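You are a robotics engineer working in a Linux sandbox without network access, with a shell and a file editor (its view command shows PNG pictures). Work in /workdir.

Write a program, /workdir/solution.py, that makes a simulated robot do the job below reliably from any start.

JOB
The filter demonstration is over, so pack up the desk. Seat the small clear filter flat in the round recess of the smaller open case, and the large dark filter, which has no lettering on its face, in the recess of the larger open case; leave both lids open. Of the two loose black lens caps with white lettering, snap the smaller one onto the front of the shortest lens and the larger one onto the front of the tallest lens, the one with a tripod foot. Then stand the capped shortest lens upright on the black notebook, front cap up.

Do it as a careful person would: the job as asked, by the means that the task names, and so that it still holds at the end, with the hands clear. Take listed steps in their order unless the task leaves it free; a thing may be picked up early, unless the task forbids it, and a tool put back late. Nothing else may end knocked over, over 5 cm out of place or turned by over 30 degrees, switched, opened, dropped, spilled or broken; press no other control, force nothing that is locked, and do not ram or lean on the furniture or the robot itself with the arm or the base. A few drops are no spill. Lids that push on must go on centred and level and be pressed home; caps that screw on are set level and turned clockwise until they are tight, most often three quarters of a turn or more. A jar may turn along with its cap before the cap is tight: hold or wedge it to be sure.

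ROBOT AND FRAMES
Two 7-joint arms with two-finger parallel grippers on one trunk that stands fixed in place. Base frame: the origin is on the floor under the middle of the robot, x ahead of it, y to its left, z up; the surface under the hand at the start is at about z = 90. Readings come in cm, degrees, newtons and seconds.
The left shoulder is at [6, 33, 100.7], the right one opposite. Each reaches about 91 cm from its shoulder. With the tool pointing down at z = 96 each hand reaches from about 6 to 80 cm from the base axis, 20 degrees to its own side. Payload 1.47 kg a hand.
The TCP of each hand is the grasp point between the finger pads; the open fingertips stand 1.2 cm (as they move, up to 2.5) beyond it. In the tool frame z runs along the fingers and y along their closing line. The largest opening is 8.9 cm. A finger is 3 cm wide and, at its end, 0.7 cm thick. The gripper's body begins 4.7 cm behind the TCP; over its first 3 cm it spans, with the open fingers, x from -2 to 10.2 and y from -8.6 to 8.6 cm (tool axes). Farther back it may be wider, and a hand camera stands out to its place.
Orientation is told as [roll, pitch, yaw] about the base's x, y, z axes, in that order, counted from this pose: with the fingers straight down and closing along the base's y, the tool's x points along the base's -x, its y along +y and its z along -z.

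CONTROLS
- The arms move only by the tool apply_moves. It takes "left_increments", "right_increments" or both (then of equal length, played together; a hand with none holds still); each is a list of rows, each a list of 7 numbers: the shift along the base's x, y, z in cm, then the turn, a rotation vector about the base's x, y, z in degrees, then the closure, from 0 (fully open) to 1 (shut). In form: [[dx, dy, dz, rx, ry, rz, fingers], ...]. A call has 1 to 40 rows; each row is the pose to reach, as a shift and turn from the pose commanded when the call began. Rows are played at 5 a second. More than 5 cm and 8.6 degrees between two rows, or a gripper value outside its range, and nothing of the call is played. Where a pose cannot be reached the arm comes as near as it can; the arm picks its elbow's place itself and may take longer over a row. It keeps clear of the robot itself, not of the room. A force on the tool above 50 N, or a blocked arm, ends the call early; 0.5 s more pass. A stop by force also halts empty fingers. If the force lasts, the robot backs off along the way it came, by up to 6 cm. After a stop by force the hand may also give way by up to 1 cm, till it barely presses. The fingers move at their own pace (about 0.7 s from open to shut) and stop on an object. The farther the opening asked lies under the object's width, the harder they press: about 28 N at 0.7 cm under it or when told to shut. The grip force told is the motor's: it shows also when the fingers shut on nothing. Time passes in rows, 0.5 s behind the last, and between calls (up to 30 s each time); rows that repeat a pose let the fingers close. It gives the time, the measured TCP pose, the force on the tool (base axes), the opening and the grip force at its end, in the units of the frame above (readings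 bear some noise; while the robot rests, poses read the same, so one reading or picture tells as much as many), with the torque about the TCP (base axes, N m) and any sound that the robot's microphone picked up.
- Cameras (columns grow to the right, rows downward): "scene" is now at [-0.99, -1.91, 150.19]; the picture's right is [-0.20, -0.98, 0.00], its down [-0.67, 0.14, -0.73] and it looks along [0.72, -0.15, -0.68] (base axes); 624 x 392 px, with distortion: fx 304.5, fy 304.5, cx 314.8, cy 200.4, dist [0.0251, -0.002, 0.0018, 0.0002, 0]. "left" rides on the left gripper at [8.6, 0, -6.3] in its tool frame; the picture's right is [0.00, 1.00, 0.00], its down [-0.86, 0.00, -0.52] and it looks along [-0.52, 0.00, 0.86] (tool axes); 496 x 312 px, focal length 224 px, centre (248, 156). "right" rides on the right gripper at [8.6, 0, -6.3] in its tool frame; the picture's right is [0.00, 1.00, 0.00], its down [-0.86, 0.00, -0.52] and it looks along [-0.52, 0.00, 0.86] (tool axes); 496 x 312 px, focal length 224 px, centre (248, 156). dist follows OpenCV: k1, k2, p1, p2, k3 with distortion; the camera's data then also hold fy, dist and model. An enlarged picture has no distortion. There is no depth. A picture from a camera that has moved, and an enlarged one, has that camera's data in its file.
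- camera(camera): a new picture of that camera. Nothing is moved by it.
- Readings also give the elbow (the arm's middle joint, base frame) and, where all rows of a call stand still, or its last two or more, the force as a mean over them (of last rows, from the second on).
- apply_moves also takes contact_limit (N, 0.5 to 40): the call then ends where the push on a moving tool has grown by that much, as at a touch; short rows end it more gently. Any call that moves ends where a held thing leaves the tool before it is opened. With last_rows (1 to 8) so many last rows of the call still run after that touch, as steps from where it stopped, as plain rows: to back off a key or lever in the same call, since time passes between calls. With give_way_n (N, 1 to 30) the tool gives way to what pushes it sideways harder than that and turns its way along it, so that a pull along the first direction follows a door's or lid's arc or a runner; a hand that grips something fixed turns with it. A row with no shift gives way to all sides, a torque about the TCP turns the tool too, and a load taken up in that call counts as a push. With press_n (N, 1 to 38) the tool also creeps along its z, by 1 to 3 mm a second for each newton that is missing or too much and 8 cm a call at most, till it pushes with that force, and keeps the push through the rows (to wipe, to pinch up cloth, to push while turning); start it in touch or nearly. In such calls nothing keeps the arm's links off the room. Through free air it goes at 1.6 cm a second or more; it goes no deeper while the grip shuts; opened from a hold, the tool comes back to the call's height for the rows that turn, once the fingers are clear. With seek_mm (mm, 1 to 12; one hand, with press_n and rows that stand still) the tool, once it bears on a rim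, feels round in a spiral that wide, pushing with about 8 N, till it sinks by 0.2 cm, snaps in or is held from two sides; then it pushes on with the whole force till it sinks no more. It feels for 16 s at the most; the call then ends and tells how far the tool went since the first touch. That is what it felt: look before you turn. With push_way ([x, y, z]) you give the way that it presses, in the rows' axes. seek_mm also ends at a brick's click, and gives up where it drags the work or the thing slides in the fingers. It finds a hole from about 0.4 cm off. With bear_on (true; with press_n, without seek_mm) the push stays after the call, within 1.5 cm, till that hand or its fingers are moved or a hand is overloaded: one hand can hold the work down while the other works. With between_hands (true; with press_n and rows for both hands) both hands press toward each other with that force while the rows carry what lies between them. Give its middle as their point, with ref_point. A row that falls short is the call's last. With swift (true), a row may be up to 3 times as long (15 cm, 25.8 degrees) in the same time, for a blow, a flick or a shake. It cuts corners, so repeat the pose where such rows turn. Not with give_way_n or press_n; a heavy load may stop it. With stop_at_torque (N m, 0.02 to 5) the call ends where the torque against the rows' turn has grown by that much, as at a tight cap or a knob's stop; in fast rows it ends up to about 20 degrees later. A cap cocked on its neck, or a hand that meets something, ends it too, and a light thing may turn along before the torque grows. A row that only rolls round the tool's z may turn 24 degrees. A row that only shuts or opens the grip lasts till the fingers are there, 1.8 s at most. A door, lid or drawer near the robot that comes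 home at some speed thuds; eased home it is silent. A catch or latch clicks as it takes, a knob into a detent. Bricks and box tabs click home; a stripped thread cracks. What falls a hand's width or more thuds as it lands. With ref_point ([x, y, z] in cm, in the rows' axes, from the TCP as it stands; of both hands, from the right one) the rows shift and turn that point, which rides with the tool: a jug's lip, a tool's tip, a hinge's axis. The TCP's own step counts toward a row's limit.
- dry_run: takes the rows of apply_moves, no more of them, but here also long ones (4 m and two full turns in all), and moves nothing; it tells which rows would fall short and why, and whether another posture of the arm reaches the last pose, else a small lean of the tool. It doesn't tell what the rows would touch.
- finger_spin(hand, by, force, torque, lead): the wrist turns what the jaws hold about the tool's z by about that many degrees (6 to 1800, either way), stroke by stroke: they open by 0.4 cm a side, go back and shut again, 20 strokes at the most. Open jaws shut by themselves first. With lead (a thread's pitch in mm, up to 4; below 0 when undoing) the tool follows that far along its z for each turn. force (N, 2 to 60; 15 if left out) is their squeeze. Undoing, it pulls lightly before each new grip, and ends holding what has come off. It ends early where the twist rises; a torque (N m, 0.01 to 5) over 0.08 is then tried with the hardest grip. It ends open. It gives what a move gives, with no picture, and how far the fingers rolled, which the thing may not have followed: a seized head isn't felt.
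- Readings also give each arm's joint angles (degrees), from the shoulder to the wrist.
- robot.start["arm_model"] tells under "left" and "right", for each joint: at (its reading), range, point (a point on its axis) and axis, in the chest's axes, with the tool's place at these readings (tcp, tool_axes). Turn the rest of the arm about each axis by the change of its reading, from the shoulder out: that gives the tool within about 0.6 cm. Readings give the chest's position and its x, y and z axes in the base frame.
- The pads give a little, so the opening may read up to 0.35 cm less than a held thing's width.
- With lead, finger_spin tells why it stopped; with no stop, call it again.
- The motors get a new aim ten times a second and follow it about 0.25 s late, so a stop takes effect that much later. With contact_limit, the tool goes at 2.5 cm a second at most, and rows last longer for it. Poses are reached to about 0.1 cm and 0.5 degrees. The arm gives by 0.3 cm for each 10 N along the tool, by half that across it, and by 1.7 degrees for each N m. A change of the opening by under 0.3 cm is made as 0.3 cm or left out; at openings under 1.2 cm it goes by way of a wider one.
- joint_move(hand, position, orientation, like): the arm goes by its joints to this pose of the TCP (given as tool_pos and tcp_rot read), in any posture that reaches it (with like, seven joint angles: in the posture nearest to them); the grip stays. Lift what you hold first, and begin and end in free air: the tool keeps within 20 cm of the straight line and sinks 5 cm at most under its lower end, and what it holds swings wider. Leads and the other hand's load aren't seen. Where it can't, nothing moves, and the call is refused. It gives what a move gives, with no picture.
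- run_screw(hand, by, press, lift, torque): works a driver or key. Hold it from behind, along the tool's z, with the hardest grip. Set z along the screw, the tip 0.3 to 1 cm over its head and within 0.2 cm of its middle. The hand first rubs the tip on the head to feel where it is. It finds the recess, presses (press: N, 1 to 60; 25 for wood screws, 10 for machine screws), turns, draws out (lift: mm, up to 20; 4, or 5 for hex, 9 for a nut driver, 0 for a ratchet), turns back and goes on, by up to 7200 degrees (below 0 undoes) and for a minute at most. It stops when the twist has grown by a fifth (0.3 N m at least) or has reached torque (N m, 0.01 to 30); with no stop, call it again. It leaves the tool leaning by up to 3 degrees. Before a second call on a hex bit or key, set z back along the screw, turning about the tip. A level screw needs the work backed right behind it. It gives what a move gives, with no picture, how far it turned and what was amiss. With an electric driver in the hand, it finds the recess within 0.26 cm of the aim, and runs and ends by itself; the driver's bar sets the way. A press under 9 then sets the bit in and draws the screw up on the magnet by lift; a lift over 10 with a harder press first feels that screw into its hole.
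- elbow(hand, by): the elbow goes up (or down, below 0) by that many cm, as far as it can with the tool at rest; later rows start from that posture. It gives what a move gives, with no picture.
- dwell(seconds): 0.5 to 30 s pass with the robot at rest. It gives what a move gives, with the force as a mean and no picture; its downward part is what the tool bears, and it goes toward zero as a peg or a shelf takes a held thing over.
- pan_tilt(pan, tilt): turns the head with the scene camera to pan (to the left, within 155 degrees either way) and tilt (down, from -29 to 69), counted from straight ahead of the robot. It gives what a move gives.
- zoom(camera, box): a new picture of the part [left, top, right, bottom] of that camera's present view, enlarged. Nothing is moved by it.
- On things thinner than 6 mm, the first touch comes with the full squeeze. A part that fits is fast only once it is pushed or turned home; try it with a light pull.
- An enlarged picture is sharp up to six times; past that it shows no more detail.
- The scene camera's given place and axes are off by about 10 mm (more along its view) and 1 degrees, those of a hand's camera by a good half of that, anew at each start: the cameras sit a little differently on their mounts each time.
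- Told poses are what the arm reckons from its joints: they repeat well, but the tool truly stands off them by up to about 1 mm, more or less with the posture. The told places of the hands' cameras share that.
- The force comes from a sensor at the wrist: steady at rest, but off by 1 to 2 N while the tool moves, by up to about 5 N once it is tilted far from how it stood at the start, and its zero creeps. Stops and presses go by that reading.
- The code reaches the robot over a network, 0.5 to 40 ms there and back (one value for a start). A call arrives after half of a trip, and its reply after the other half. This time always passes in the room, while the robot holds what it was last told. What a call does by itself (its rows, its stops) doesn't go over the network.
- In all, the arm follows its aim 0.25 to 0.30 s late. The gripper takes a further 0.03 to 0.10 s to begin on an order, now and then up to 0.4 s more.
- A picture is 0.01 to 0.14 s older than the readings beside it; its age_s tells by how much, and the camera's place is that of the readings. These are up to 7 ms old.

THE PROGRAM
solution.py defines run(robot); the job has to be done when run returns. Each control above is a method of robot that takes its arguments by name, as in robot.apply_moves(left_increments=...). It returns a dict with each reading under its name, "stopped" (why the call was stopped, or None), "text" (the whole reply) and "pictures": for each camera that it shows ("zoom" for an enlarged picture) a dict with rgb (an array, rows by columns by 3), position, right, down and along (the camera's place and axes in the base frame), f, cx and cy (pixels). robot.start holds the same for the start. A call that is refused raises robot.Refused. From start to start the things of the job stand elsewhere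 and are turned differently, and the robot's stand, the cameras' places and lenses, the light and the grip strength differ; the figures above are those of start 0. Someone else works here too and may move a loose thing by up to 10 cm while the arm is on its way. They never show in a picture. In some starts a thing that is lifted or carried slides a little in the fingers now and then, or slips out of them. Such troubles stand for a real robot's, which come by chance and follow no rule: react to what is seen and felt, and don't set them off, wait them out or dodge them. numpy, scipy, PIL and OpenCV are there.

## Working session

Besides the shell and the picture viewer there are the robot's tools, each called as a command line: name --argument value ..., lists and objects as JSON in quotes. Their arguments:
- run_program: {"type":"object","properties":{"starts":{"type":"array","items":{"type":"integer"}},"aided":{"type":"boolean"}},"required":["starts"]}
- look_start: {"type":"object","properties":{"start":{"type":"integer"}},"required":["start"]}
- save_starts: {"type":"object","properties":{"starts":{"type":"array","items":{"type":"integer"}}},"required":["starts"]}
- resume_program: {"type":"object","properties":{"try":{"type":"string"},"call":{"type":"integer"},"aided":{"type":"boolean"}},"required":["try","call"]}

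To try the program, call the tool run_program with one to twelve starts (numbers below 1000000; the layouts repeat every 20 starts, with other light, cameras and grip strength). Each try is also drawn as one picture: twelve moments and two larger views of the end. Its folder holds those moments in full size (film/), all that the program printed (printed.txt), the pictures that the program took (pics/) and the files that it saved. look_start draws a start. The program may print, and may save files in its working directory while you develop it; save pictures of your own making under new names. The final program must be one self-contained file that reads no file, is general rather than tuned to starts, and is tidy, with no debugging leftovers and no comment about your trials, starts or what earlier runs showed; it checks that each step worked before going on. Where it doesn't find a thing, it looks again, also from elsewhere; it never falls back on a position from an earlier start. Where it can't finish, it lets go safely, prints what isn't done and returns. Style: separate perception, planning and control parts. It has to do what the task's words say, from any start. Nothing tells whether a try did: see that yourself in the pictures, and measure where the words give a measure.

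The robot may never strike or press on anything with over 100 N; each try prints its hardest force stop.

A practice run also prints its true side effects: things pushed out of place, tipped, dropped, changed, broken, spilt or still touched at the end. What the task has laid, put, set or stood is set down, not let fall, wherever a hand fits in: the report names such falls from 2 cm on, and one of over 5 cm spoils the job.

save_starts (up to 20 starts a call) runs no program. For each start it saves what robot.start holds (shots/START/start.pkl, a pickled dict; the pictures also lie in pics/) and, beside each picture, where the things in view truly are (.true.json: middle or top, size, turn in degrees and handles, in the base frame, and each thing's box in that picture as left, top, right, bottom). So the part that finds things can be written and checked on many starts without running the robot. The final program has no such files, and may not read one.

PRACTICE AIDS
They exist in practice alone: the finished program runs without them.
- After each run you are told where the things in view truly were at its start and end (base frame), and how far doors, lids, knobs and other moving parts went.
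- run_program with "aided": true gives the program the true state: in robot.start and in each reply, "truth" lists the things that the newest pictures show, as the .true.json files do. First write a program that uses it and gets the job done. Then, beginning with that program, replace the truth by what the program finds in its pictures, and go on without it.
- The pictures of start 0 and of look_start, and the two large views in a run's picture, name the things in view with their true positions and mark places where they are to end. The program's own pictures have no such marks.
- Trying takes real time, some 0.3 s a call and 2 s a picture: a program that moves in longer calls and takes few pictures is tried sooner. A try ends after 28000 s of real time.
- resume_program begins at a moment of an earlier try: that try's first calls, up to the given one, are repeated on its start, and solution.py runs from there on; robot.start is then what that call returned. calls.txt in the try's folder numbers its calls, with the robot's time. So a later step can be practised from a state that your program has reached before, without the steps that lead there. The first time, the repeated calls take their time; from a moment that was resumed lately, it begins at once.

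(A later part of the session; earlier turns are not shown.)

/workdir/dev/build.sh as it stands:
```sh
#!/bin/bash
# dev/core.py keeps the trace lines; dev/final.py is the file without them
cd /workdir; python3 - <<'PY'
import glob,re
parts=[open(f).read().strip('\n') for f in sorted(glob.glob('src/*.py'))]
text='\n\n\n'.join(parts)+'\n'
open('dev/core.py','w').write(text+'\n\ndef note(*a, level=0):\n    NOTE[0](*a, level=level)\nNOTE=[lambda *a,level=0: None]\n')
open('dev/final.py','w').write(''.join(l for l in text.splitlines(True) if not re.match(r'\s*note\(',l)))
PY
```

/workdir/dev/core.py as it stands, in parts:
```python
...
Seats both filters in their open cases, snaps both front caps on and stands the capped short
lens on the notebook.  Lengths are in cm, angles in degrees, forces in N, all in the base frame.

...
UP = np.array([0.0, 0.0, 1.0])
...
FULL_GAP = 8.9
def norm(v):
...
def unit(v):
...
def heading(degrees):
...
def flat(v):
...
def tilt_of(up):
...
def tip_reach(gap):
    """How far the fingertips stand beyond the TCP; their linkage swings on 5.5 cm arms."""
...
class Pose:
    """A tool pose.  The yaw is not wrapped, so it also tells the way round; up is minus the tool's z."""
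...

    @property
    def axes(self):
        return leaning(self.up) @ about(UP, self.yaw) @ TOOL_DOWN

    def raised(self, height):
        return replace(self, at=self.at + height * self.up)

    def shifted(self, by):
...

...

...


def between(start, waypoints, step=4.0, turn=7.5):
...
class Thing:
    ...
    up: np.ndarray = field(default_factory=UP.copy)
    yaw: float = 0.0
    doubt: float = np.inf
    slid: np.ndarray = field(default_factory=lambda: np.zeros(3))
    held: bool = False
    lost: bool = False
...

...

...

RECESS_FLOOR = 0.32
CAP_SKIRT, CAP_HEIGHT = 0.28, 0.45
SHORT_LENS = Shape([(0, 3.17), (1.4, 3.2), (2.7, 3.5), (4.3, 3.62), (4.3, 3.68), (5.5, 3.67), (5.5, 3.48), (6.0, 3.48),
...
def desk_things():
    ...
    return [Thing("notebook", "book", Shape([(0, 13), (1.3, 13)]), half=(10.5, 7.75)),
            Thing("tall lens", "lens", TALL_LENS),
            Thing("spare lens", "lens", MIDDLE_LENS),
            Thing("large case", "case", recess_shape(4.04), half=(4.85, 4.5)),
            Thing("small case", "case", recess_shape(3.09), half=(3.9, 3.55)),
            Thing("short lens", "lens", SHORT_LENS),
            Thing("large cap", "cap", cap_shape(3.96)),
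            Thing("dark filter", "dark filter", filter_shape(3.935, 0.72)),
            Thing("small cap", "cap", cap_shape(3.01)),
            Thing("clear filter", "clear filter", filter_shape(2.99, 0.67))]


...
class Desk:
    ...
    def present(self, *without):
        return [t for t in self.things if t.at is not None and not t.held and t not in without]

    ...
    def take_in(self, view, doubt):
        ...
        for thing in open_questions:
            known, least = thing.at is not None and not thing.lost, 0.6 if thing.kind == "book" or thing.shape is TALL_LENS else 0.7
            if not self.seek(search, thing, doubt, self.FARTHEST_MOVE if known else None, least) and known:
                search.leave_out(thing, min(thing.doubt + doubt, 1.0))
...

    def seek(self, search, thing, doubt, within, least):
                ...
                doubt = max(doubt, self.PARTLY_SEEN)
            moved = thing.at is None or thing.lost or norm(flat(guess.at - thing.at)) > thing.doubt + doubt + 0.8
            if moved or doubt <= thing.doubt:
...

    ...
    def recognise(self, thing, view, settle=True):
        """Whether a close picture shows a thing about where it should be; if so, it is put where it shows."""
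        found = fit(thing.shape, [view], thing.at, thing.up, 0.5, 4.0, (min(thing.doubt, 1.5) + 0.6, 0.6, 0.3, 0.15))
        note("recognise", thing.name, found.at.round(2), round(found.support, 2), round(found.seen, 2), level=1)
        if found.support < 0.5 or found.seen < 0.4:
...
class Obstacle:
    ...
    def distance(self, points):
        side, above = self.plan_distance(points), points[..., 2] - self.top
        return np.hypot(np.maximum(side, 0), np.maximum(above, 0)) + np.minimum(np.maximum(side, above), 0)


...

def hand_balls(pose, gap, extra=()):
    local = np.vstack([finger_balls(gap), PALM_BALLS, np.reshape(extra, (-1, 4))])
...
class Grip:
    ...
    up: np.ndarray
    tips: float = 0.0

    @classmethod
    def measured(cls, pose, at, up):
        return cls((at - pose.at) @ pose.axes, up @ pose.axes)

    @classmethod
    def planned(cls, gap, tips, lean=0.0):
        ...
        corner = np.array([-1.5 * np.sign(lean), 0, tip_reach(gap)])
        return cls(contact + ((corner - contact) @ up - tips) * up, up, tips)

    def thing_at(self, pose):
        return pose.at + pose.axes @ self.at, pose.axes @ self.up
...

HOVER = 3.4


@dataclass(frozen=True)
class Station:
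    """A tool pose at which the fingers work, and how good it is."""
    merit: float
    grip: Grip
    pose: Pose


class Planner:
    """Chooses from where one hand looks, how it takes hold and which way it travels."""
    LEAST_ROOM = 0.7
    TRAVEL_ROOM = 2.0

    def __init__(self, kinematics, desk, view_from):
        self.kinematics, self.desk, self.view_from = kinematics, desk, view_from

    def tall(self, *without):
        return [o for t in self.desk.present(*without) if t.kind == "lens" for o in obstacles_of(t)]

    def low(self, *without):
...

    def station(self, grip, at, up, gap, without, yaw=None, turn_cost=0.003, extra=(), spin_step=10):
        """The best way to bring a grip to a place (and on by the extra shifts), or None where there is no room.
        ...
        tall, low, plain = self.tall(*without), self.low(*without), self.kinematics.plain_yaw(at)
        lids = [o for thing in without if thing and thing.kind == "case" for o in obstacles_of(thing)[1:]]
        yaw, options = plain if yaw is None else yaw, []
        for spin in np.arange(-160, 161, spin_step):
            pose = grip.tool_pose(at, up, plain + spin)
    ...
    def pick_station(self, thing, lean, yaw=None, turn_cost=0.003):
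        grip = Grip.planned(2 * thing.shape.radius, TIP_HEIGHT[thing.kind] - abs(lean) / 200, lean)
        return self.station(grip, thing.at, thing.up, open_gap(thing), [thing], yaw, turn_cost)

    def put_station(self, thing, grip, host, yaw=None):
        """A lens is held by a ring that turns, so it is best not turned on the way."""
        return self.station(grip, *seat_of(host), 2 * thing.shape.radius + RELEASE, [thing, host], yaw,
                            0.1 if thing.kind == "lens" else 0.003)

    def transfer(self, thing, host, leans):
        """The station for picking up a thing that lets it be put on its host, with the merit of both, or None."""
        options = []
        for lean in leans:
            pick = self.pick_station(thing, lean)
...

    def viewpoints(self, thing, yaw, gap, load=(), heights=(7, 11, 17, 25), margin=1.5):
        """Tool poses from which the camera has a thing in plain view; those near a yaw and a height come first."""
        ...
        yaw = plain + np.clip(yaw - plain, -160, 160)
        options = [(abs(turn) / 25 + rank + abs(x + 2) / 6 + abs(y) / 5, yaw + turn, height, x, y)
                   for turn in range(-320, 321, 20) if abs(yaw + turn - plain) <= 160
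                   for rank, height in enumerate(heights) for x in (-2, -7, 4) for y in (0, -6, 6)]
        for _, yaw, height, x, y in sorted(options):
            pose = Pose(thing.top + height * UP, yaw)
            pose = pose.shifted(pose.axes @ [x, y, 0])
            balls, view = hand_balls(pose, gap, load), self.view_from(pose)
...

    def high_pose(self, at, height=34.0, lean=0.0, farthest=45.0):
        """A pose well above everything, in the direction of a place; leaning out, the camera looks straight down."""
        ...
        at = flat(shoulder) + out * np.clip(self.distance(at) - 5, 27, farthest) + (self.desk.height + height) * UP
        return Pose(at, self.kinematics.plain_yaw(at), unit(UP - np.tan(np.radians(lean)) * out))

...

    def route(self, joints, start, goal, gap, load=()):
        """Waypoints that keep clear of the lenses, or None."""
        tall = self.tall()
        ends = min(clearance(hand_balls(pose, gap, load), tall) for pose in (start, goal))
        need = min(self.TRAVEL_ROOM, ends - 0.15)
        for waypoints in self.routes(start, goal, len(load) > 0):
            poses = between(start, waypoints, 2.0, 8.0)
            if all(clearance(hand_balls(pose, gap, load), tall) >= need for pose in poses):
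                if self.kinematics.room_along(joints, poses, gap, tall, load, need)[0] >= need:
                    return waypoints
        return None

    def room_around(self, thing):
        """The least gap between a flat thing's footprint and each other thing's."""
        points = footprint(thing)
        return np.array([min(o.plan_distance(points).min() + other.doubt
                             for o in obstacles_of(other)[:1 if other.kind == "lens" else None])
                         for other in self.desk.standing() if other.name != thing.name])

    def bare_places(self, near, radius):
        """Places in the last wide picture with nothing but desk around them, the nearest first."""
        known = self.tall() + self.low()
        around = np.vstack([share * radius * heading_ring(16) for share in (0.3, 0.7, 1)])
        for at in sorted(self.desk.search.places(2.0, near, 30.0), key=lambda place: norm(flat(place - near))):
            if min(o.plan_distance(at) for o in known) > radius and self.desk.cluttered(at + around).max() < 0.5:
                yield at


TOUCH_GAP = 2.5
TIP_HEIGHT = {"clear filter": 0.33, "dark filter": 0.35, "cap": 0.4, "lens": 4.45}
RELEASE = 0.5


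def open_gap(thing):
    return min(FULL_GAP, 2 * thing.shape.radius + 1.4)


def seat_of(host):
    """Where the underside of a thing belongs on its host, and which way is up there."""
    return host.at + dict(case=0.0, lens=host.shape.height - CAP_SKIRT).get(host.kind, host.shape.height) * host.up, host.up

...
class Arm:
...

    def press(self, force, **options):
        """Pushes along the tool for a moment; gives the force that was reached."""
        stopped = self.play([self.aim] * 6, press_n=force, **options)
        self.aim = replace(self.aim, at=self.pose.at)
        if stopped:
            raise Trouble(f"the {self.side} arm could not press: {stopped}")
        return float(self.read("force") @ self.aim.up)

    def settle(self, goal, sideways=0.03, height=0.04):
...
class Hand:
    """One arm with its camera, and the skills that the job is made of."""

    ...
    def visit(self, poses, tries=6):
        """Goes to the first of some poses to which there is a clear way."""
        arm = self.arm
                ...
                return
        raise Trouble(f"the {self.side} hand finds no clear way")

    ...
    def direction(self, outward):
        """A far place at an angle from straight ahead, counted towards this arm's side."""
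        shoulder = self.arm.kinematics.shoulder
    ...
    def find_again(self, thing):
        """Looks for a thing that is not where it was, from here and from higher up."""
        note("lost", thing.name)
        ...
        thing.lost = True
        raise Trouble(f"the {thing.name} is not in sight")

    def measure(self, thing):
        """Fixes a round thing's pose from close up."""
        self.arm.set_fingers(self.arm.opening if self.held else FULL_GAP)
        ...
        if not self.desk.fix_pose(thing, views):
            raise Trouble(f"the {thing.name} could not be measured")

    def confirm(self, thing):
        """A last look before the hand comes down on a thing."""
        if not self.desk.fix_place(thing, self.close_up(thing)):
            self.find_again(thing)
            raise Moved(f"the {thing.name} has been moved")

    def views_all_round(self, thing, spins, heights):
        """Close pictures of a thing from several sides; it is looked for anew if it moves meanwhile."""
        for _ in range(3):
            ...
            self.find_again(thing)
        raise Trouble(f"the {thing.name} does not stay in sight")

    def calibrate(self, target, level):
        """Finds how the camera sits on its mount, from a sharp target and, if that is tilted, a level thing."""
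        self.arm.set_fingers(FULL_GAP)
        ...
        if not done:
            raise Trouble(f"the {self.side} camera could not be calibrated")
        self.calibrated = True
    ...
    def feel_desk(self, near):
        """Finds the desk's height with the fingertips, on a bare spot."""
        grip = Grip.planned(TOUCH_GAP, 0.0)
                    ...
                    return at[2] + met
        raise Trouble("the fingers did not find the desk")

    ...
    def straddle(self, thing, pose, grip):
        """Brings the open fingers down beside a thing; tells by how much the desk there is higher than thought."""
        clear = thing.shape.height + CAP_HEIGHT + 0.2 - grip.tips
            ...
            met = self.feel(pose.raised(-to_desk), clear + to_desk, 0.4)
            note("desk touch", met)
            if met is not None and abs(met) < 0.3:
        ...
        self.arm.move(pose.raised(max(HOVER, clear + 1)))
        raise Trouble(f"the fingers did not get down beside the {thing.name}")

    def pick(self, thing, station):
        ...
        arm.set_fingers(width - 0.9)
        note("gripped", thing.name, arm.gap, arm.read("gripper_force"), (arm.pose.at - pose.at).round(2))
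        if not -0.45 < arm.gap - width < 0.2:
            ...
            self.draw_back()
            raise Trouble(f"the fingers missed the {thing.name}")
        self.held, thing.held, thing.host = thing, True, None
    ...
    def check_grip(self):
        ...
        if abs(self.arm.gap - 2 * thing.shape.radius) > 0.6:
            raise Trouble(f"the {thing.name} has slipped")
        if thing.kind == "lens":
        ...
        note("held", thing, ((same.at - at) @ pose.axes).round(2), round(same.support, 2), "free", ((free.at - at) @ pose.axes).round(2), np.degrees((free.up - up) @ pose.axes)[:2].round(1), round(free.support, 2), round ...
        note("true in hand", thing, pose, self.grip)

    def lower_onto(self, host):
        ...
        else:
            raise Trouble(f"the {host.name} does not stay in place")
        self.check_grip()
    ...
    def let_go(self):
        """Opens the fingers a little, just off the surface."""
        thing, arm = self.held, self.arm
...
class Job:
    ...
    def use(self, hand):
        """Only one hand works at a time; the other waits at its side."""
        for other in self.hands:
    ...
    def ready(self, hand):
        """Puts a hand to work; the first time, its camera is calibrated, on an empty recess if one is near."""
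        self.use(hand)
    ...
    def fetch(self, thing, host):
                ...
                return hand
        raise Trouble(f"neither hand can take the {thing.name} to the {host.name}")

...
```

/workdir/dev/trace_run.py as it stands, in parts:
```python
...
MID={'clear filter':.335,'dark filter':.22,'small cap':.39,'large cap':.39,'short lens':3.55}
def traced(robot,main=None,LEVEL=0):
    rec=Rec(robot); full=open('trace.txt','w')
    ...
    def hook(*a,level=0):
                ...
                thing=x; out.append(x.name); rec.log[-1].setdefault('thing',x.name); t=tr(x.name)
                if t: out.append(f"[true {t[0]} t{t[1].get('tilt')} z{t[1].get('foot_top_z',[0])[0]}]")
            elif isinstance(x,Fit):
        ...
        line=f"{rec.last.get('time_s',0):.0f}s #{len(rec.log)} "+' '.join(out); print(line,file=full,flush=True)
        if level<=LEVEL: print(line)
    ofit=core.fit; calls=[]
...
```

```bash
cd /workdir; python3 - <<'E'
def sub(p,a,b,n=1):
    s=open(p).read(); assert s.count(a)>=1,(p,a); open(p,'w').write(s.replace(a,b))
P='src/c_plan.py'
sub(P,'''    yaw: float = 0.0

    def plan_distance''','''    yaw: float = 0.0
    margin: float = 0.0

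    def plan_distance''')
sub(P,'''        return np.hypot(np.maximum(side, 0), np.maximum(above, 0)) + np.minimum(np.maximum(side, above), 0)
''','''        outside = np.hypot(np.maximum(side, 0), np.maximum(above, 0))
        return outside + np.minimum(np.maximum(side, above), 0) - self.margin
''')
sub(P,'''    tips: float = 0.0

    @classmethod
    def measured(cls, pose, at, up):
        return cls((at - pose.at) @ pose.axes, up @ pose.axes)

''','''    tips: float
    lean: float

''')
sub(P,"* up, up, tips)","* up, up, tips, lean)")
sub(P,'''    def thing_at(self, pose):''','''    def taken(self, pose, at, up):
        """The grip on a thing at a given place; the fingers centre it between them."""
        return replace(self, at=(at - pose.at) @ pose.axes * [1, 0, 1], up=up @ pose.axes)

    def thing_at(self, pose):''')
s=open(P).read()
tail=s[s.index("TOUCH_GAP = 2.5"):]; s=s[:s.index("TOUCH_GAP = 2.5")]
s=s.replace('''


HOVER = 3.4

''','''

HOVER = 3.4
TOUCH_GAP = 2.5
RELEASE = 0.5
TIP_HEIGHT = {"clear filter": 0.33, "dark filter": 0.35, "cap": 0.4, "lens": 4.45}


def planned_grip(thing, lean=0.0):
    return Grip.planned(thing.width, TIP_HEIGHT[thing.kind] - abs(lean) / 200, lean)


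def open_gap(thing):
    return min(FULL_GAP, thing.width + 1.4)


def seat_of(host):
    """Where the underside of a thing belongs on its host, and which way is up there."""
    height = {"case": 0.0, "lens": host.shape.height - CAP_SKIRT, "book": host.shape.height}[host.kind]
    return host.at + height * host.up, host.up

''')
s=s.replace('''        grip = Grip.planned(2 * thing.shape.radius, TIP_HEIGHT[thing.kind] - abs(lean) / 200, lean)
        return self.station(grip, thing.at,''','''        return self.station(planned_grip(thing, lean), thing.at,''')
s=s.replace('''        """A lens is held by a ring that turns, so it is best not turned on the way."""
        return self.station(grip, *seat_of(host), 2 * thing.shape.radius + RELEASE, [thing, host], yaw,
                            0.1 if thing.kind == "lens" else 0.003)
''','''        """A lens is held by a ring that turns, so it is best not turned on the way."""
        at, up = seat_of(host)
        inward = unit(flat(self.kinematics.shoulder - at))
        stations = (self.station(grip, at + nearer * inward, up, thing.width + RELEASE, [thing, host], yaw,
                                 0.1 if thing.kind == "lens" else 0.003)
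                    for nearer in ((0, 1.5, 3) if host.kind == "book" else (0,)))
        return next(filter(None, stations), None)
''')
s=s.replace('''        options = [(abs(turn) / 25 + rank + abs(x + 2) / 6 + abs(y) / 5, yaw + turn, height, x, y)
                   for turn in range(-320, 321, 20) if abs(yaw + turn - plain) <= 160
                   for rank, height in enumerate(heights) for x in (-2, -7, 4) for y in (0, -6, 6)]
        for _, yaw, height, x, y in sorted(options):
            pose = Pose(thing.top + height * UP, yaw)
''','''        options = [(abs(turn) / 25 + rank + abs(x + 2) / 6 + abs(y) / 5 + lean / 8, yaw + turn, height, x, y, lean)
                   for turn in range(-320, 321, 20) if abs(yaw + turn - plain) <= 160
                   for rank, height in enumerate(heights) for x in (-2, -7, 4) for y in (0, -6, 6)
                   for lean in ((0,) if len(load) else (0, 20))]
        for _, yaw, height, x, y, lean in sorted(options):
            up = self.leaning_out(thing.top, lean)
            pose = Pose(thing.top + height * up, yaw, up)
''')
s=s.replace('''    def high_pose(self''','''    def leaning_out(self, at, lean):
        return unit(UP - np.tan(np.radians(lean)) * unit(flat(at - self.kinematics.shoulder)))

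    def high_pose(self''')
s=s.replace("self.kinematics.plain_yaw(at), unit(UP - np.tan(np.radians(lean)) * out))","self.kinematics.plain_yaw(at), self.leaning_out(at, lean))")
s=s[:s.index("    def route(self")]+'''    def route(self, joints, start, goal, gap, load=()):
        """Waypoints that keep clear of the lenses, or come no nearer to one than the two ends are; or None."""
        postures = [posture for posture in (joints, self.kinematics.elbow_up(goal)) if posture is not None]
        ends = np.vstack([hand_balls(pose, gap, load) for pose in (start, goal)]
                         + [self.kinematics.link_balls(posture) for posture in postures])
        tall = [replace(o, margin=min(self.TRAVEL_ROOM, clearance(ends, [o]) - 0.2)) for o in self.tall()]
        for waypoints in self.routes(start, goal, len(load) > 0):
            poses = between(start, waypoints, 2.0, 8.0)
            if all(clearance(hand_balls(pose, gap, load), tall) >= 0 for pose in poses):
                if self.kinematics.room_along(joints, poses, gap, tall, load, 0.0)[0] >= 0:
                    return waypoints
        return None

    def bare_stations(self, grip, gap, near, radius, yaw=None, turn_cost=0.003, shun=()):
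        """Stations at places in the last wide picture with nothing but desk around them, the nearest first."""
        known = self.tall() + self.low() + list(shun)
        around = np.vstack([share * radius * heading_ring(16) for share in (0.3, 0.7, 1)])
        for at in sorted(self.desk.search.places(2.0, near, 40.0), key=lambda place: norm(flat(place - near))):
            if 25 < self.distance(at) < 62 and min(o.plan_distance(at) for o in known) > radius \\
                    and self.desk.cluttered(at + around).max() < 0.5:
                station = self.station(grip, at, UP, gap, [], yaw, turn_cost)
                if station and station.merit > 3:
                    yield station

    def slide_station(self, case, shift):
        """The fingertips stand in the recess; they lean where they must."""
        stations = (self.station(Grip.planned(TOUCH_GAP, 0.0, lean), case.at, UP, TOUCH_GAP, [case],
                                 extra=(shift / 2, shift)) for lean in (0, -15, 15, -30, 30))
        return max(filter(None, stations), key=lambda s: s.merit - abs(s.grip.lean) / 15, default=None)


def room_around(desk, thing):
    """The least gap between a flat thing's footprint and each other thing's."""
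    points = footprint(thing)
    return np.array([min(o.plan_distance(points).min() + other.doubt
                         for o in obstacles_of(other)[:1 if other.kind == "lens" else None])
                     for other in desk.standing(thing)])


def helpful_slides(desk, planners, case, disc):
    """Shifts that give a case more room, to lie flat or for the hand, as (gain, shift), the best first.

    It stays within a few cm of where it was and bumps into nothing."""
    crowded = not all(desk.lies_flat(other) for other in desk.standing() if other.kind == "case")

    def worth(moved):
        stations = [planner.put_station(disc, planned_grip(disc), moved) for planner in planners]
        access = max((min(station.merit, GOOD_ACCESS) for station in stations if station), default=-2.0)
        return access + crowded * min(room_around(desk, moved).min(), 2.0)

    now, least, options = worth(case), np.minimum(room_around(desk, case) - 0.1, 0.4), []
    if now > GOOD_ACCESS - 0.6 and not crowded:
        return []
    for length, way in product((1.5, 3.0, MOST_SLIDE), heading_ring(16)):
        shift = length * way
        path = [replace(case, at=case.at + share * shift) for share in (0.5, 1.0)]
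        if norm(case.slid + shift) < MOST_SLIDE + 0.01 and all((room_around(desk, p) >= least).all() for p in path) \\
                and desk.cluttered(footprint(path[-1])).mean() < 0.1:
            options.append((worth(path[-1]) - now - 0.05 * length, shift))
    return sorted((option for option in options if option[0] > 0.25), key=lambda option: -option[0])
'''
s=s.replace("RELEASE = 0.5\n","RELEASE = 0.5\nMOST_SLIDE = 4.2\nGOOD_ACCESS = 3.4\n")
s=s.replace('''for thing in without if thing and thing.kind''','''for thing in without if thing.kind''').replace(", extra=(), spin_step=10):",", extra=()):").replace("np.arange(-160, 161, spin_step)","range(-160, 161, 10)")
open(P,'w').write(s)

B='src/b2_things.py'
sub(B,'''    @property
    def top(self):''','''    @property
    def width(self):
        return 2 * self.shape.radius

    @property
    def top(self):''')
sub(B,'''        return [t for t in self.things if t.at is not None and not t.held and t not in without]''','''        return [t for t in self.things if t.at is not None and not t.held and all(t.name != o.name for o in without)]''')
sub(B,'''    @property
    def rest_height(self):''','''    @property
    def found(self):
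        return self.at is not None and not self.lost

    @property
    def rest_height(self):''')
sub(B,'''            known, least = thing.at is not None and not thing.lost, 0.6 if thing.kind == "book" or thing.shape is TALL_LENS else 0.7
            if not self.seek(search, thing, doubt, self.FARTHEST_MOVE if known else None, least) and known:''','''            least = 0.6 if thing.kind == "book" or thing.shape is TALL_LENS else 0.7
            if not self.seek(search, thing, doubt, self.FARTHEST_MOVE if thing.found else None, least) and thing.found:''')
sub(B,"moved = thing.at is None or thing.lost or norm","moved = not thing.found or norm")
sub(B,'''        found = fit(thing.shape, [view], thing.at, thing.up, 0.5, 4.0, (min(thing.doubt, 1.5) + 0.6, 0.6, 0.3, 0.15))
''','''        freedom = (0.1, 0.05) if thing.kind == "lens" and settle else (0.5, 4.0)
        found = fit(thing.shape, [view], thing.at, thing.up, *freedom, (min(thing.doubt, 1.5) + 0.6, 0.6, 0.3, 0.15))
''')

D='src/d_control.py'
sub(D,'''    def press(self, force, **options):
        """Pushes along the tool for a moment; gives the force that was reached."""
        stopped = self.play([self.aim] * 6, press_n=force, **options)
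        self.aim = replace(self.aim, at=self.pose.at)
        if stopped:
            raise Trouble(f"the {self.side} arm could not press: {stopped}")
        return float(self.read("force") @ self.aim.up)
''','''    def press(self, force, against, along=np.zeros(3)):
        """Pushes on a surface with a given normal for a moment, and perhaps moves along it meanwhile."""
        goal = self.aim.shifted(along)
        poses = [self.aim] * 3 + between(self.aim, [goal], 0.35) + [goal] * 2
        stopped = self.play(poses, press_n=force, push_way=[*map(float, -against)])
        self.aim = replace(self.aim, at=self.pose.at)
        if stopped:
            raise Trouble(f"the {self.side} arm could not press: {stopped}")
''')
sub(D,'''    @property
    def pose(self):''','''    @property
    def gripping(self):
        return self.gap > self.opening + 0.2

    @property
    def pose(self):''')
E
cat > src/e_hand.py <<'E'
# ======================================================================================
# Control: what a hand can do
# ======================================================================================

class Hand:
    """One arm with its camera, and the skills that the job is made of."""
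    NUDGES = 0.18 * np.array([(0, 0), (0, 2), (0, -2), (1, 0), (-1, 0), (0, 1), (0, -1), (2, 0), (-2, 0),
                              (1.2, 1.2), (-1.2, 1.2), (1.2, -1.2), (-1.2, -1.2)])
    SURELY_IN = {"case": 0.14, "lens": 0.08, "book": 0.7}
    SINKS_BY = {"case": 0.15, "lens": 0.06, "book": 0.0}

    def __init__(self, link, side, desk):
        self.link, self.side, self.desk, self.arm = link, side, desk, Arm(link, side)
        self.camera = HandCamera(link, self.arm)
        self.planner = Planner(self.arm.kinematics, desk, self.camera.from_pose)
        self.held, self.grip, self.calibrated, self.parked = None, None, False, False

    # ---- travelling ----

    @property
    def load(self):
        return self.grip.balls(self.held.shape) if self.held else ()

    @property
    def high(self):
        return self.arm.aim.at[2] > self.desk.height + 31.5

    def swing(self, pose):
        self.parked = False
        self.arm.swing(pose, self.arm.kinematics.elbow_up(pose))

    def visit(self, poses, tries=6):
        """Goes to the first of some poses to which there is a clear way."""
        arm = self.arm
        for goal in islice(poses, tries):
            if self.high and not self.held and (self.parked or goal.at[2] < arm.aim.at[2] - 3):
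                self.swing(replace(self.planner.high_pose(goal.at, 33.0), yaw=goal.yaw))
            waypoints = self.planner.route(arm.joints, arm.aim, goal, arm.gap, self.load)
            if waypoints:
                note("go", self.side, [(*w.at.round(1), round(w.yaw)) for w in waypoints], level=2)
                arm.move(*waypoints, rest=1)
                return
        raise Trouble(f"the {self.side} hand finds no clear way")

    def go(self, pose):
        self.visit([pose])

    def draw_back(self, height=HOVER):
        self.arm.move(self.arm.aim.raised(0.8), step=0.4)
        self.arm.move(self.arm.aim.raised(height - 0.8), step=2.0)

    def rise(self):
        if not self.high:
            here = self.arm.aim
            self.visit(replace(self.planner.high_pose(here.at + shift, 33.0), yaw=here.yaw)
                       for shift in np.vstack([np.zeros(3), 15 * heading_ring(5)]))

    def direction(self, outward):
        """A far place at an angle from straight ahead, counted towards this arm's side."""
        shoulder = self.arm.kinematics.shoulder
        return shoulder + 60 * heading(outward * np.sign(shoulder[1]))

    def park(self):
        if not self.parked:
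            self.rise()
            self.swing(self.planner.high_pose(self.direction(85), 36.0, farthest=30.0))
            self.parked = True

    # ---- looking ----

    def picture(self, points=None):
        view = self.camera.zoom(points)
        if self.held:
            view.cover(self.held.shape.hulls(*self.grip.thing_at(self.arm.pose), 0.4))
        return view

    def look_around(self):
        self.desk.take_in(self.picture(), 0.8 if self.calibrated else 1.5)

    def overview(self, at, farthest=45.0):
        self.rise()
        self.arm.set_fingers(FULL_GAP)
        self.swing(self.planner.high_pose(at, lean=25.0, farthest=farthest))
        self.look_around()

    def look_from(self, thing, yaw, **options):
        self.visit(self.planner.viewpoints(thing, yaw, self.arm.gap, self.load, **options))

    def close_up(self, thing):
        view = self.picture(np.vstack(thing.shape.circles(thing.at, thing.up, 1.2 + thing.doubt)))
        view.cover([hull for other in self.desk.present(thing) if other.kind == "lens" for hull in other.hulls(0.3)])
        return view

    def find_again(self, thing):
        """Looks for a thing that is not where it was, from here and from higher up."""
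        note("lost", thing)
        thing.doubt = max(thing.doubt, 1.5)
        for turn in (None, 0, 120, -120):
            if turn is not None:
                self.look_from(thing, self.arm.kinematics.plain_yaw(thing.at) + turn, heights=(25, 17, 11), margin=4.0)
            self.look_around()
            if thing in self.desk.seen:
                return
        thing.lost = True
        raise Trouble(f"the {thing.name} is not in sight")

    def measure(self, thing):
        """Fixes a round thing's pose from close up."""
        spin = self.arm.aim.yaw - self.arm.kinematics.plain_yaw(thing.at)
        views = self.views_all_round(thing, (60, -60) if spin > 0 else (-60, 60), ((9, 12, 17, 25, 6),))
        if not self.desk.fix_pose(thing, views):
            thing.doubt = 1.5
            raise Trouble(f"the {thing.name} could not be measured")

    def confirm(self, thing):
        """A last look before the hand comes down on a thing."""
        if not self.desk.fix_place(thing, self.close_up(thing)):
            self.find_again(thing)
            raise Moved(f"the {thing.name} has been moved")

    def views_all_round(self, thing, spins, heights):
        """Close pictures of a thing from several sides; it is looked for anew if it moves meanwhile."""
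        for _ in range(3):
            views, plain = [], self.arm.kinematics.plain_yaw(thing.at)
            for spin, choices in product(spins, heights):
                self.look_from(thing, plain + spin, heights=choices)
                views.append(self.close_up(thing))
                if not self.desk.recognise(thing, views[-1], settle=self.calibrated):
                    break
            else:
                return views
            self.find_again(thing)
        raise Trouble(f"the {thing.name} does not stay in sight")

    def calibrate(self, target, level):
        """Finds how the camera sits on its mount, from a sharp target and, if that is tilted, a level thing."""
        views = self.views_all_round(target, (-120, 0, 120), ((15, 19, 25), (7, 10, 13)))
        done = self.desk.fix_mount(target, views, self.camera.mount)
        if done and tilt_of(target.up) > 1.0:
            views = self.views_all_round(level, (60, -60), ((10, 14, 18),))
            done = self.desk.fix_mount_height(level, views, self.camera.mount)
        if not done:
            raise Trouble(f"the {self.side} camera could not be calibrated")
        self.calibrated = True

    def check_grip(self):
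        """Sees whether the held thing is still in the fingers, and still sits there as it did."""
        thing, pose = self.held, self.arm.pose
        if abs(self.arm.gap - thing.width) > 0.45:
            raise Trouble(f"the {thing.name} has slipped")
        at, up = self.grip.thing_at(pose)
        view = self.camera.zoom(np.vstack(thing.shape.circles(at, up, 1.2)))
        same = fit(thing.shape, [view], at, up, reaches=(0.3, 0.12, 0.08))
        free = fit(thing.shape, [view], at, up, height=0.3, tilt=5.0)
        note("held", thing.name, ((same.at - at) @ pose.axes).round(2), round(same.support, 2), "free", ((free.at - at) @ pose.axes).round(2), np.degrees((free.up - up) @ pose.axes)[:2].round(1), round(free.support, 2), round(free.seen, 2), level=1)
        note("true in hand", thing, pose, self.grip, level=1)

    # ---- feeling ----

    def feel(self, pose, above, below, sideways=0.1):
        """How far above a pose the tool meets something, or None."""
        self.arm.move(pose.raised(above), step=2.0)
        self.arm.settle(pose.raised(above), sideways, 0.1)
        if self.arm.touch(pose.raised(-below)):
            return float((self.arm.pose.at - pose.at) @ UP / pose.up[2])
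        return None

    def feel_desk(self, near):
        """Finds the desk's height with the fingertips, on a bare spot."""
        for station in islice(self.planner.bare_stations(Grip.planned(TOUCH_GAP, 0.0), TOUCH_GAP, near, 5.0), 3):
            self.go(station.pose.raised(HOVER + 2))
            self.arm.set_fingers(TOUCH_GAP)
            met = self.feel(station.pose, HOVER, 3.0)
            self.draw_back(HOVER + 1)
            self.arm.set_fingers(FULL_GAP)
            if met is not None:
                return self.desk.height + met
        raise Trouble("the fingers did not find the desk")

    def feel_seated(self, disc, case):
        """Whether a filter that was just let go stands no higher over its case's walls than it should."""
        heights = []
        for gap in (disc.width + RELEASE, disc.width - 0.9):
            pose = Grip.planned(gap, 0.0, self.grip.lean).tool_pose(case.at, case.up, self.arm.aim.yaw)
            self.arm.move(pose.raised(1.5), step=0.5)
            self.arm.set_fingers(gap)
            heights.append(self.feel(pose, 1.3, 0.0))
            self.arm.move(pose.raised(1.5), step=0.5)
        note("probe", heights)
        if None in heights:
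            return False
        return abs(heights[1] - min(heights[0], CASE_WALL + 0.15) - disc.shape.height + CASE_WALL) < 0.11

    # ---- taking ----

    def straddle(self, thing, pose, grip):
        """Brings the open fingers down beside a thing; tells by how much the desk there is higher than thought."""
        clear = thing.shape.height + CAP_HEIGHT + 0.2 - grip.tips
        self.arm.set_fingers(open_gap(thing))
        self.go(pose.raised(max(HOVER, clear + 1)))
        if thing.kind != "lens" and self.desk.lies_flat(thing):
            to_desk = grip.tips + tip_reach(thing.width) - tip_reach(self.arm.gap)
            met = self.feel(pose.raised(-to_desk), clear + to_desk, 0.4)
            note("desk touch", met, level=1)
            if met is not None and abs(met) < 0.3:
                return met
        elif self.feel(pose, clear, 0.0) is None:
            return 0.0
        raise Trouble(f"the fingers did not get down beside the {thing.name}")

    def grasp(self, thing, grip, yaw):
        arm, pose = self.arm, grip.tool_pose(thing.at, thing.up, yaw)
        met = self.straddle(thing, pose, grip)
        pose = pose.raised(met)
        arm.move(pose, step=1.0)
        arm.settle(pose, 0.1, 0.03)
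        arm.set_fingers(thing.width - 0.9)
        note("gripped", thing.name, self.side, arm.gap, arm.read("gripper_force"), (arm.pose.at - pose.at).round(2), met)
        if not -0.45 < arm.gap - thing.width < 0.2:
            arm.set_fingers(open_gap(thing))
            raise Trouble(f"the fingers missed the {thing.name}")
        self.held, thing.held, thing.host = thing, True, None
        self.grip = grip.taken(arm.pose, thing.at + met * UP, thing.up)
        self.draw_back()
        self.check_grip()

    def pick(self, thing, station):
        self.arm.set_fingers(FULL_GAP)
        self.look_from(thing, station.pose.yaw)
        self.confirm(thing)
        self.grasp(thing, station.grip, station.pose.yaw)

    # ---- putting ----

    def carry_to(self, host):
        """Takes the held thing to just above its host; gives the tool pose that would seat it."""
        for _ in range(3):
            station = self.planner.put_station(self.held, self.grip, host, self.arm.aim.yaw)
            if not station:
                raise Trouble(f"there is no room to put the {self.held.name} on the {host.name}")
            measured_at = host.at
            try:
                if host.kind != "book":
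                    self.look_from(host, station.pose.yaw, heights=(5.5, 8, 11, 17))
                    self.confirm(host)
            except Moved:
                self.measure(host)
                continue
            pose = station.pose.shifted(host.at - measured_at)
            self.go(pose.raised(HOVER))
            if host.kind == "book": self.picture()
            self.check_grip()
            return pose
        raise Trouble(f"the {host.name} does not stay in place")

    def lower_into(self, host, pose):
        """Lowers the held thing at slightly different spots till it sinks in, and leaves it at the lowest."""
        met, touches = self.feel(pose, 1.6, -0.6), []
        for x, y in self.NUDGES if met is None else ():
            spot = pose.shifted(x * heading(pose.yaw) + y * heading(pose.yaw + 90))
            met = self.feel(spot, 0.6, 0.4, sideways=0.03)
            if met is None:
                break
            touches.append((met, spot))
            heights = [height for height, _ in touches]
            if met < self.SURELY_IN[host.kind]:
                note("lowered", self.held.name, np.round(heights, 2))
                return
            self.arm.move(spot.raised(0.6), step=0.3)
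            if np.ptp(heights) > self.SINKS_BY[host.kind]:
                break
        note("lowered", self.held.name, met, np.round([h for h, _ in touches], 2))
        if not touches or self.feel(min(touches, key=lambda touch: touch[0])[1], 0.6, 0.4, sideways=0.02) is None:
            raise Trouble(f"the {self.held.name} does not meet the {host.name} where it should")

    def snap(self, lens):
        """Presses the held cap harder and harder till it snaps, and tries it with a light pull."""
        arm = self.arm
        self.link.heard()
        for force in (10, 15, 19, 23, 27, 31):
            arm.press(force, lens.up)
            sound = self.link.heard()
            if "snap" in sound:
                break
        seat = arm.aim
        note("pressed", force, sound, arm.read("force"), (self.grip.thing_at(arm.pose)[0] - seat_of(lens)[0]).round(2))
        arm.press(1, lens.up)
        note("eased", arm.read("force"), (arm.pose.at - seat.at).round(2), level=1)
        fast = arm.touch(arm.aim.shifted(0.6 * lens.up), force=2.5, step=0.06)
        note("pulled", fast, arm.read("force"), (arm.pose.at - seat.at).round(2))
        if not fast:
            raise Trouble(f"the {self.held.name} did not snap on")
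        arm.press(1, lens.up)

    def let_go(self, host=None):
        """Opens the fingers a little, just off the surface."""
        thing, arm = self.held, self.arm
        thing.at, thing.up = self.grip.thing_at(arm.pose)
        arm.move(arm.aim.raised(0.06))
        self.held, thing.held, thing.doubt, thing.host = None, False, 0.3, host
        arm.set_fingers(thing.width + RELEASE)

    def put_down(self, near):
        """Sets the held thing on a bare spot of the desk, clear of where it came from."""
        thing = self.held
        origin = Obstacle(thing.at, 0.0, thing.shape.radius + 2.5)
        stations = self.planner.bare_stations(self.grip, open_gap(thing), near, thing.shape.radius + 2.2,
                                              self.arm.aim.yaw, 0.02 if thing.kind == "lens" else 0.003, [origin])
        for station in islice(stations, 0, 40, 8):
            self.go(station.pose.raised(HOVER))
            met = self.feel(station.pose, HOVER, 1.0)
            if met is not None and met < 1.2 + 1.5 * (thing.kind == "lens"):
                self.let_go()
                thing.at, thing.up, thing.doubt = flat(thing.at) + self.desk.height * UP, UP, 0.8
                note("put down", thing, thing.at.round(1), met)
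                self.draw_back()
                return
            self.arm.move(station.pose.raised(HOVER))
        raise Trouble(f"there is no place to set the {thing.name} down")

    def slide(self, case, station, shift):
        """Draws a case along the desk with the fingertips in its recess."""
        self.arm.set_fingers(FULL_GAP)
        self.look_from(case, station.pose.yaw)
        self.confirm(case)
        pose = station.grip.tool_pose(case.at, UP, station.pose.yaw)
        self.arm.set_fingers(TOUCH_GAP)
        self.go(pose.raised(HOVER))
        if self.feel(pose, 1.5, 1.0) is None:
            raise Trouble(f"the fingers missed the {case.name}")
        case.at, case.slid, case.doubt = case.at + shift, case.slid + shift, 1.0
        self.arm.press(4, UP, shift)
        self.draw_back()

    def come_free(self):
        """After trouble: lifts off, and sets down what is still in the fingers."""
        thing = self.held
        if thing and not self.arm.gripping:
            thing.at, thing.up = flat(self.grip.thing_at(self.arm.pose)[0]) + self.desk.height * UP, UP
            self.held, thing.held, thing.lost, thing.doubt = None, False, True, 2.0
        below = [o.top for o in self.planner.tall() if o.plan_distance(self.arm.aim.at) < 2]
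        lift = max(below, default=self.desk.height + 1.0) + HOVER + 1.5 - self.arm.aim.at[2]
        if lift > 0.8:
            self.draw_back(min(lift, HOVER + 1))
        if self.held:
            self.put_down(thing.at)
E
cat > src/f_job.py <<'E'
# ======================================================================================
# The job
# ======================================================================================

class Job:
    ATTEMPTS = 6
    LOOKOUTS = ((-35, 45), (5, 45), (45, 45), (70, 30), (-10, 30), (-60, 33))
    LEANS = ((0,), (-8, 8), (-14, 14))

    def __init__(self, robot):
        self.link, self.desk = Link(robot), Desk()
        self.head = Camera(self.link, "scene")
        self.hands = [Hand(self.link, side, self.desk) for side in ("left", "right")]

    # ---- finding and measuring ----

    def use(self, hand):
        """Only one hand works at a time; the other waits at its side."""
        for other in self.hands:
            if other is not hand:
                other.park()
        return hand

    def hands_for(self, thing):
        return sorted(self.hands, key=lambda h: h.planner.distance(thing.at) + 5 * h.parked + 12 * (not h.calibrated))

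    def look_with_head(self):
        self.use(None)
        view = self.head.zoom()
        for hand in self.hands:
            arm = hand.arm
            column = [(*(arm.kinematics.shoulder - drop * UP), 8.5) for drop in (0, 8, 16, 24)]
            view.cover(ball_hulls(np.vstack([arm.kinematics.link_balls(arm.joints),
                                             hand_balls(arm.pose, arm.gap)[::3], column])))
        self.desk.take_in(view, 3.5)

    def survey(self, *wanted):
        """Looks where missing things last were, then with the head, then with each hand from several places."""
        def missing():
            return [thing.name for thing in wanted if not thing.found]

        for thing in wanted:
            if thing.lost:
                self.use(self.hands_for(thing)[0]).overview(thing.at)
        if missing():
            self.look_with_head()
        for hand, (outward, farthest) in product(self.hands, self.LOOKOUTS):
            if missing():
                self.use(hand).overview(hand.direction(outward), farthest)
        if missing():
            raise Trouble("not found: " + ", ".join(missing()))

    def ready(self, hand):
        """Puts a hand to work; the first time, its camera is calibrated, on an empty recess if one is near."""
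        self.use(hand)
        if not hand.calibrated:
            def effort(thing):
                return abs(hand.planner.distance(thing.at) - 42) + 10 * self.misses.get(thing.name, 0)

            low = [t for t in self.desk.standing() if t.shape.height < 1 and t.found and not self.desk.filled(t)]
            if not low:
                raise Trouble("there is nothing to calibrate a camera on")
            target = min(low, key=lambda t: effort(t) + {"large case": 0, "small case": 8}.get(t.name, 25))
            level = min(low, key=lambda t: effort(t) + 30 * (t.kind != "cap"))
            hand.overview(target.at)
            if not self.desk.felt:
                self.desk.set_height(hand.feel_desk(target.at))
            self.misses[target.name] = self.misses.get(target.name, 0) + 1
            hand.calibrate(target, level)
            self.misses = {}
        return hand

    def measure(self, thing):
        self.survey(thing)
        first, second = self.hands_for(thing)
        hand = self.ready(second if self.trial % 3 == 2 and second.planner.distance(thing.at) < 68 else first)
        hand.overview(thing.at)
        if thing.kind != "book":
            hand.measure(thing)
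        note("yaw", thing, thing.yaw, level=1)

    # ---- making ready ----

    def get_bearings(self):
        desk = self.desk
        things = [thing for thing in desk.things if thing.name not in ("spare lens", "clear filter")]
        self.survey(*things)
        for hand in self.hands:
            if any(hand is min(self.hands, key=lambda h: h.planner.distance(thing.at)) for thing in things):
                self.ready(hand)
        self.measure(desk["tall lens"])

    def take(self, thing, stations):
        """Picks a thing up with the hand that has the best station, upright if it can; None if there is none."""
        for leans in self.LEANS:
            options = [(station.merit - 0.3 * hand.parked - (not hand.calibrated), hand, station)
                       for hand, lean in product(self.hands, leans) if (station := stations(hand.planner, lean))]
            if options:
                _, hand, station = max(options, key=lambda option: option[0])
                note("plan", thing.name, hand.side, station, level=1)
                self.ready(hand).pick(thing, station)
                return hand
        return None

    def set_aside(self, thing, near):
        hand = self.take(thing, lambda planner, lean: planner.pick_station(thing, lean))
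        if not hand:
            raise Trouble(f"neither hand can take the {thing.name}")
        hand.put_down(near)

    def lay_flat(self, thing):
        """Measures a thing; one that lies on something else is first laid on the bare desk."""
        self.measure(thing)
        if not self.desk.lies_flat(thing):
            self.set_aside(thing, thing.at)
            self.measure(thing)

    def free_cases(self, *pairs):
        """Slides empty cases a little where they lie on one another or leave the hand no room."""
        for _ in range(4):
            for _, case in pairs:
                self.measure(case)
            planners = [hand.planner for hand in self.hands]
            slides = [(gain, case, shift) for disc, case in pairs
                      for gain, shift in helpful_slides(self.desk, planners, case, disc)[:6]]
            for gain, case, shift in sorted(slides, key=lambda slide: -slide[0]):
                options = [(hand, station) for hand in self.hands if (station := hand.planner.slide_station(case, shift))]
                if options:
                    hand, station = max(options, key=lambda option: option[1].merit - abs(option[1].grip.lean) / 15)
                    note("slide", case, shift.round(1), gain, hand.side, station)
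                    self.ready(hand).slide(case, station, shift)
                    break
            else:
                return

    # ---- the steps ----

    def fetch(self, thing, host):
        """Brings a thing down onto its host; gives the hand that holds it there."""
        self.measure(host)
        self.lay_flat(thing)
        hand = self.take(thing, lambda planner, lean: planner.transfer(thing, host, lean))
        if not hand:
            self.set_aside(thing, thing.at + min(15, norm(host.at - thing.at)) * unit(flat(host.at - thing.at)))
            raise Trouble(f"neither hand could take the {thing.name} straight to the {host.name}")
        hand.lower_into(host, hand.carry_to(host))
        return hand

    def seat(self, disc, case):
        if self.trial:
            self.free_cases((disc, case))
        hand = self.fetch(disc, case)
        hand.let_go(case)
        seated = hand.feel_seated(disc, case)
        hand.draw_back()
        if not seated:
            disc.host = None
            hand.grasp(disc, hand.grip, hand.arm.aim.yaw)
            raise Trouble(f"the {disc.name} did not lie flat in its recess")

    def snap_on(self, cap, lens):
        hand = self.fetch(cap, lens)
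        hand.snap(lens)
        hand.let_go(lens)
        hand.draw_back()

    def stand(self, lens, book):
        hand = self.fetch(lens, book)
        hand.let_go(book)
        hand.draw_back()
        hand.overview(book.at)

    def attempt(self, step, *things):
        """Repeats a step till it works; after any trouble the hands are freed and things are looked at anew."""
        for self.trial in range(self.ATTEMPTS):
            try:
                for hand in self.hands if self.troubled else ():
                    hand.come_free()
                self.troubled = False
                step(*things)
                return True
            except Trouble as trouble:
                print(f"{trouble}; trying again")
                note("TROUBLE", trouble, level=1)
                self.troubled = True
        return False

    def do(self):
        desk = self.desk
        self.misses, self.troubled = {}, False
        filters = [(desk["clear filter"], desk["small case"]), (desk["dark filter"], desk["large case"])]
        caps = [(desk["small cap"], desk["short lens"]), (desk["large cap"], desk["tall lens"])]
        self.attempt(self.get_bearings)
        for name in ("large cap", "small cap", "dark filter"):
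            self.attempt(self.lay_flat, desk[name])
        self.attempt(self.free_cases, *filters)
        for pair in filters:
            self.attempt(self.seat, *pair)
        for pair in caps:
            self.attempt(self.snap_on, *pair)
        if desk["small cap"].host:
            self.attempt(self.stand, desk["short lens"], desk["notebook"])
        self.attempt(self.use, None)
        for thing, host in filters + caps + [(desk["short lens"], desk["notebook"])]:
            if thing.host is not host:
                print(f"Not done: the {thing.name} is not on the {host.name}.")


def run(robot):
    Job(robot).do()
E
python3 - <<'E'
def sub(p,a,b):
    s=open(p).read(); assert s.count(a)>=1,(p,a); open(p,'w').write(s.replace(a,b))
P='/workdir/src/c_plan.py'; s=open(P).read()
old=s[s.index("    def transfer("):s.index("    def viewpoints(")]
sub(P,old,'''    def transfer(self, thing, host, lean):
        """The station for picking up a thing that lets it be put on its host, with the merit of both, or None."""
        pick = self.pick_station(thing, lean)
        put = pick and self.put_station(thing, pick.grip, host, pick.pose.yaw)
        if put and thing.kind == "lens":
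            pick = self.pick_station(thing, lean, put.pose.yaw, 0.1)
        return put and replace(pick, merit=min(pick.merit, put.merit))

''')
sub('/workdir/src/b2_things.py',"RECESS_FLOOR = 0.32\n","RECESS_FLOOR, CASE_WALL = 0.32, 0.38\n")
sub('/workdir/dev/trace_run.py',"[true {t[0]} t{t[1].get('tilt')} z{t[1].get('foot_top_z',[0])[0]}]","[{t[0][0]} {t[0][1]} t{t[1].get('tilt')} z{t[1].get('foot_top_z',[0])[0]} y{t[1].get('yaw')}]")
sub('/workdir/dev/trace_run.py',"        if level<=LEVEL: print(line)","        if level<=LEVEL: print(line[:150])")
sub('/workdir/dev/trace_run.py',"def traced(robot,main=None,LEVEL=0):","def traced(robot,main=None,LEVEL=-1):")
E
bash dev/build.sh; cat > solution.py <<'E'
import sys; sys.path.insert(0,'/workdir/dev')
from trace_run import traced
def run(robot): traced(robot)
E
python3 -m pyflakes dev/core.py 2>&1 | head; python3 -c "
import sys; sys.path.insert(0,'/workdir/dev'); import core"
```

```text
python3.13: No module named pyflakes
```

run_program --starts '[24]' --aided true

```text
start 24: the program ran to its end; ended at 592 s after 400 calls; force stops 0; side effects: none; picture: runs/018_start24/film.png
truly, at the start (base frame, cm): 58mm UV filter middle [42.2, 4.5, 90.3], turned 61.0 degrees; 58mm UV filter case top [65.7, 1.0, 90.3], turned 129.0 degrees; 77mm polarizing filter middle [34.0, -8.0, 90.2], turned -90.0 degrees; 77mm polarizing filter case top [49.0, -8.0, 90.3], turned 90.0 degrees; standard prime lens middle [43.0, -21.0, 93.6], turned -90.0 degrees; telephoto zoom lens middle [47.0, 20.0, 101.5], turned -90.0 degrees; standard prime rear cap middle [43.0, -21.0, 90.7], turned -90.0 degrees; notebook middle [46.2, -38.9, 90.6], turned -5.0 degrees; telephoto lens focus ring middle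 [47.0, 20.0, 107.3], turned to 0.0 degrees (shut 0.0, open 110.0); telephoto lens zoom ring middle [47.0, 20.0, 102.5], turned to 0.0 degrees (shut 0.0, open 80.0); standard lens focus ring middle [43.0, -21.0, 94.9], turned to 0.0 degrees (shut 0.0, open 110.0); tripod collar middle [47.0, 18.6, 97.2], turned to 0.0 degrees (shut 0.0, open 90.0); standard prime front cap middle [32.0, -24.0, 90.4], turned -90.0 degrees; telephoto zoom front cap middle [33.0, 20.0, 90.4], turned -90.0 degrees; 77mm polarizer ring middle [34.0, -8.0, 90.6], turned to -0.0 degrees (shut 0.0, open 360.0); telephoto zoom rear cap middle [47.0, 20.0, 90.7], turned -90.0 degrees
truly, at the end (base frame, cm): 58mm UV filter middle [65.8, 1.1, 90.7], turned 121.0 degrees; 58mm UV filter case top [65.7, 1.0, 90.3], turned 129.0 degrees; 77mm polarizing filter middle [49.1, -8.0, 90.5], turned -103.0 degrees; 77mm polarizing filter case top [49.0, -8.0, 90.3], turned 90.0 degrees; standard prime lens middle [46.6, -38.6, 94.9], turned -86.0 degrees; telephoto zoom lens middle [47.0, 20.0, 101.5], turned -90.0 degrees; standard prime rear cap middle [46.6, -38.6, 92.0], turned -86.0 degrees; notebook middle [46.2, -38.9, 90.6], turned -5.0 degrees
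truly, parts that move: telephoto lens focus ring turns from 0 (shut) to 110 (open) degrees: 0 at the start, 0 to 0 on the way, 0 at the end; telephoto lens zoom ring turns from 0 (shut) to 80 (open) degrees: 0 at the start, 0 to 0 on the way, 0 at the end; standard lens focus ring turns from 0 (shut) to 110 (open) degrees: 0 at the start, 0 to 0 on the way, -0 at the end; tripod collar turns from 0 (shut) to 90 (open) degrees: 0 at the start, 0 to 0 on the way, 0 at the end; 77mm polarizer ring turns from 0 (shut) to 360 (open) degrees: -0 at the start, -0.6 to -0 on the way, -0.6 at the end; 77mm polarizing filter case lid turns from 0 (shut) to 175 (open) degrees: 175 at the start, 175 to 175 on the way, 175 at the end; 58mm UV filter case lid turns from 0 (shut) to 175 (open) degrees: 175 at the start, 175 to 175 on the way, 175 at the end; 58mm neutral density filter case lid turns from 0 (shut) to 175 (open) degrees: -0 at the start, -0 to -0 on the way, -0 at the end
cpu 12 pics 82
```

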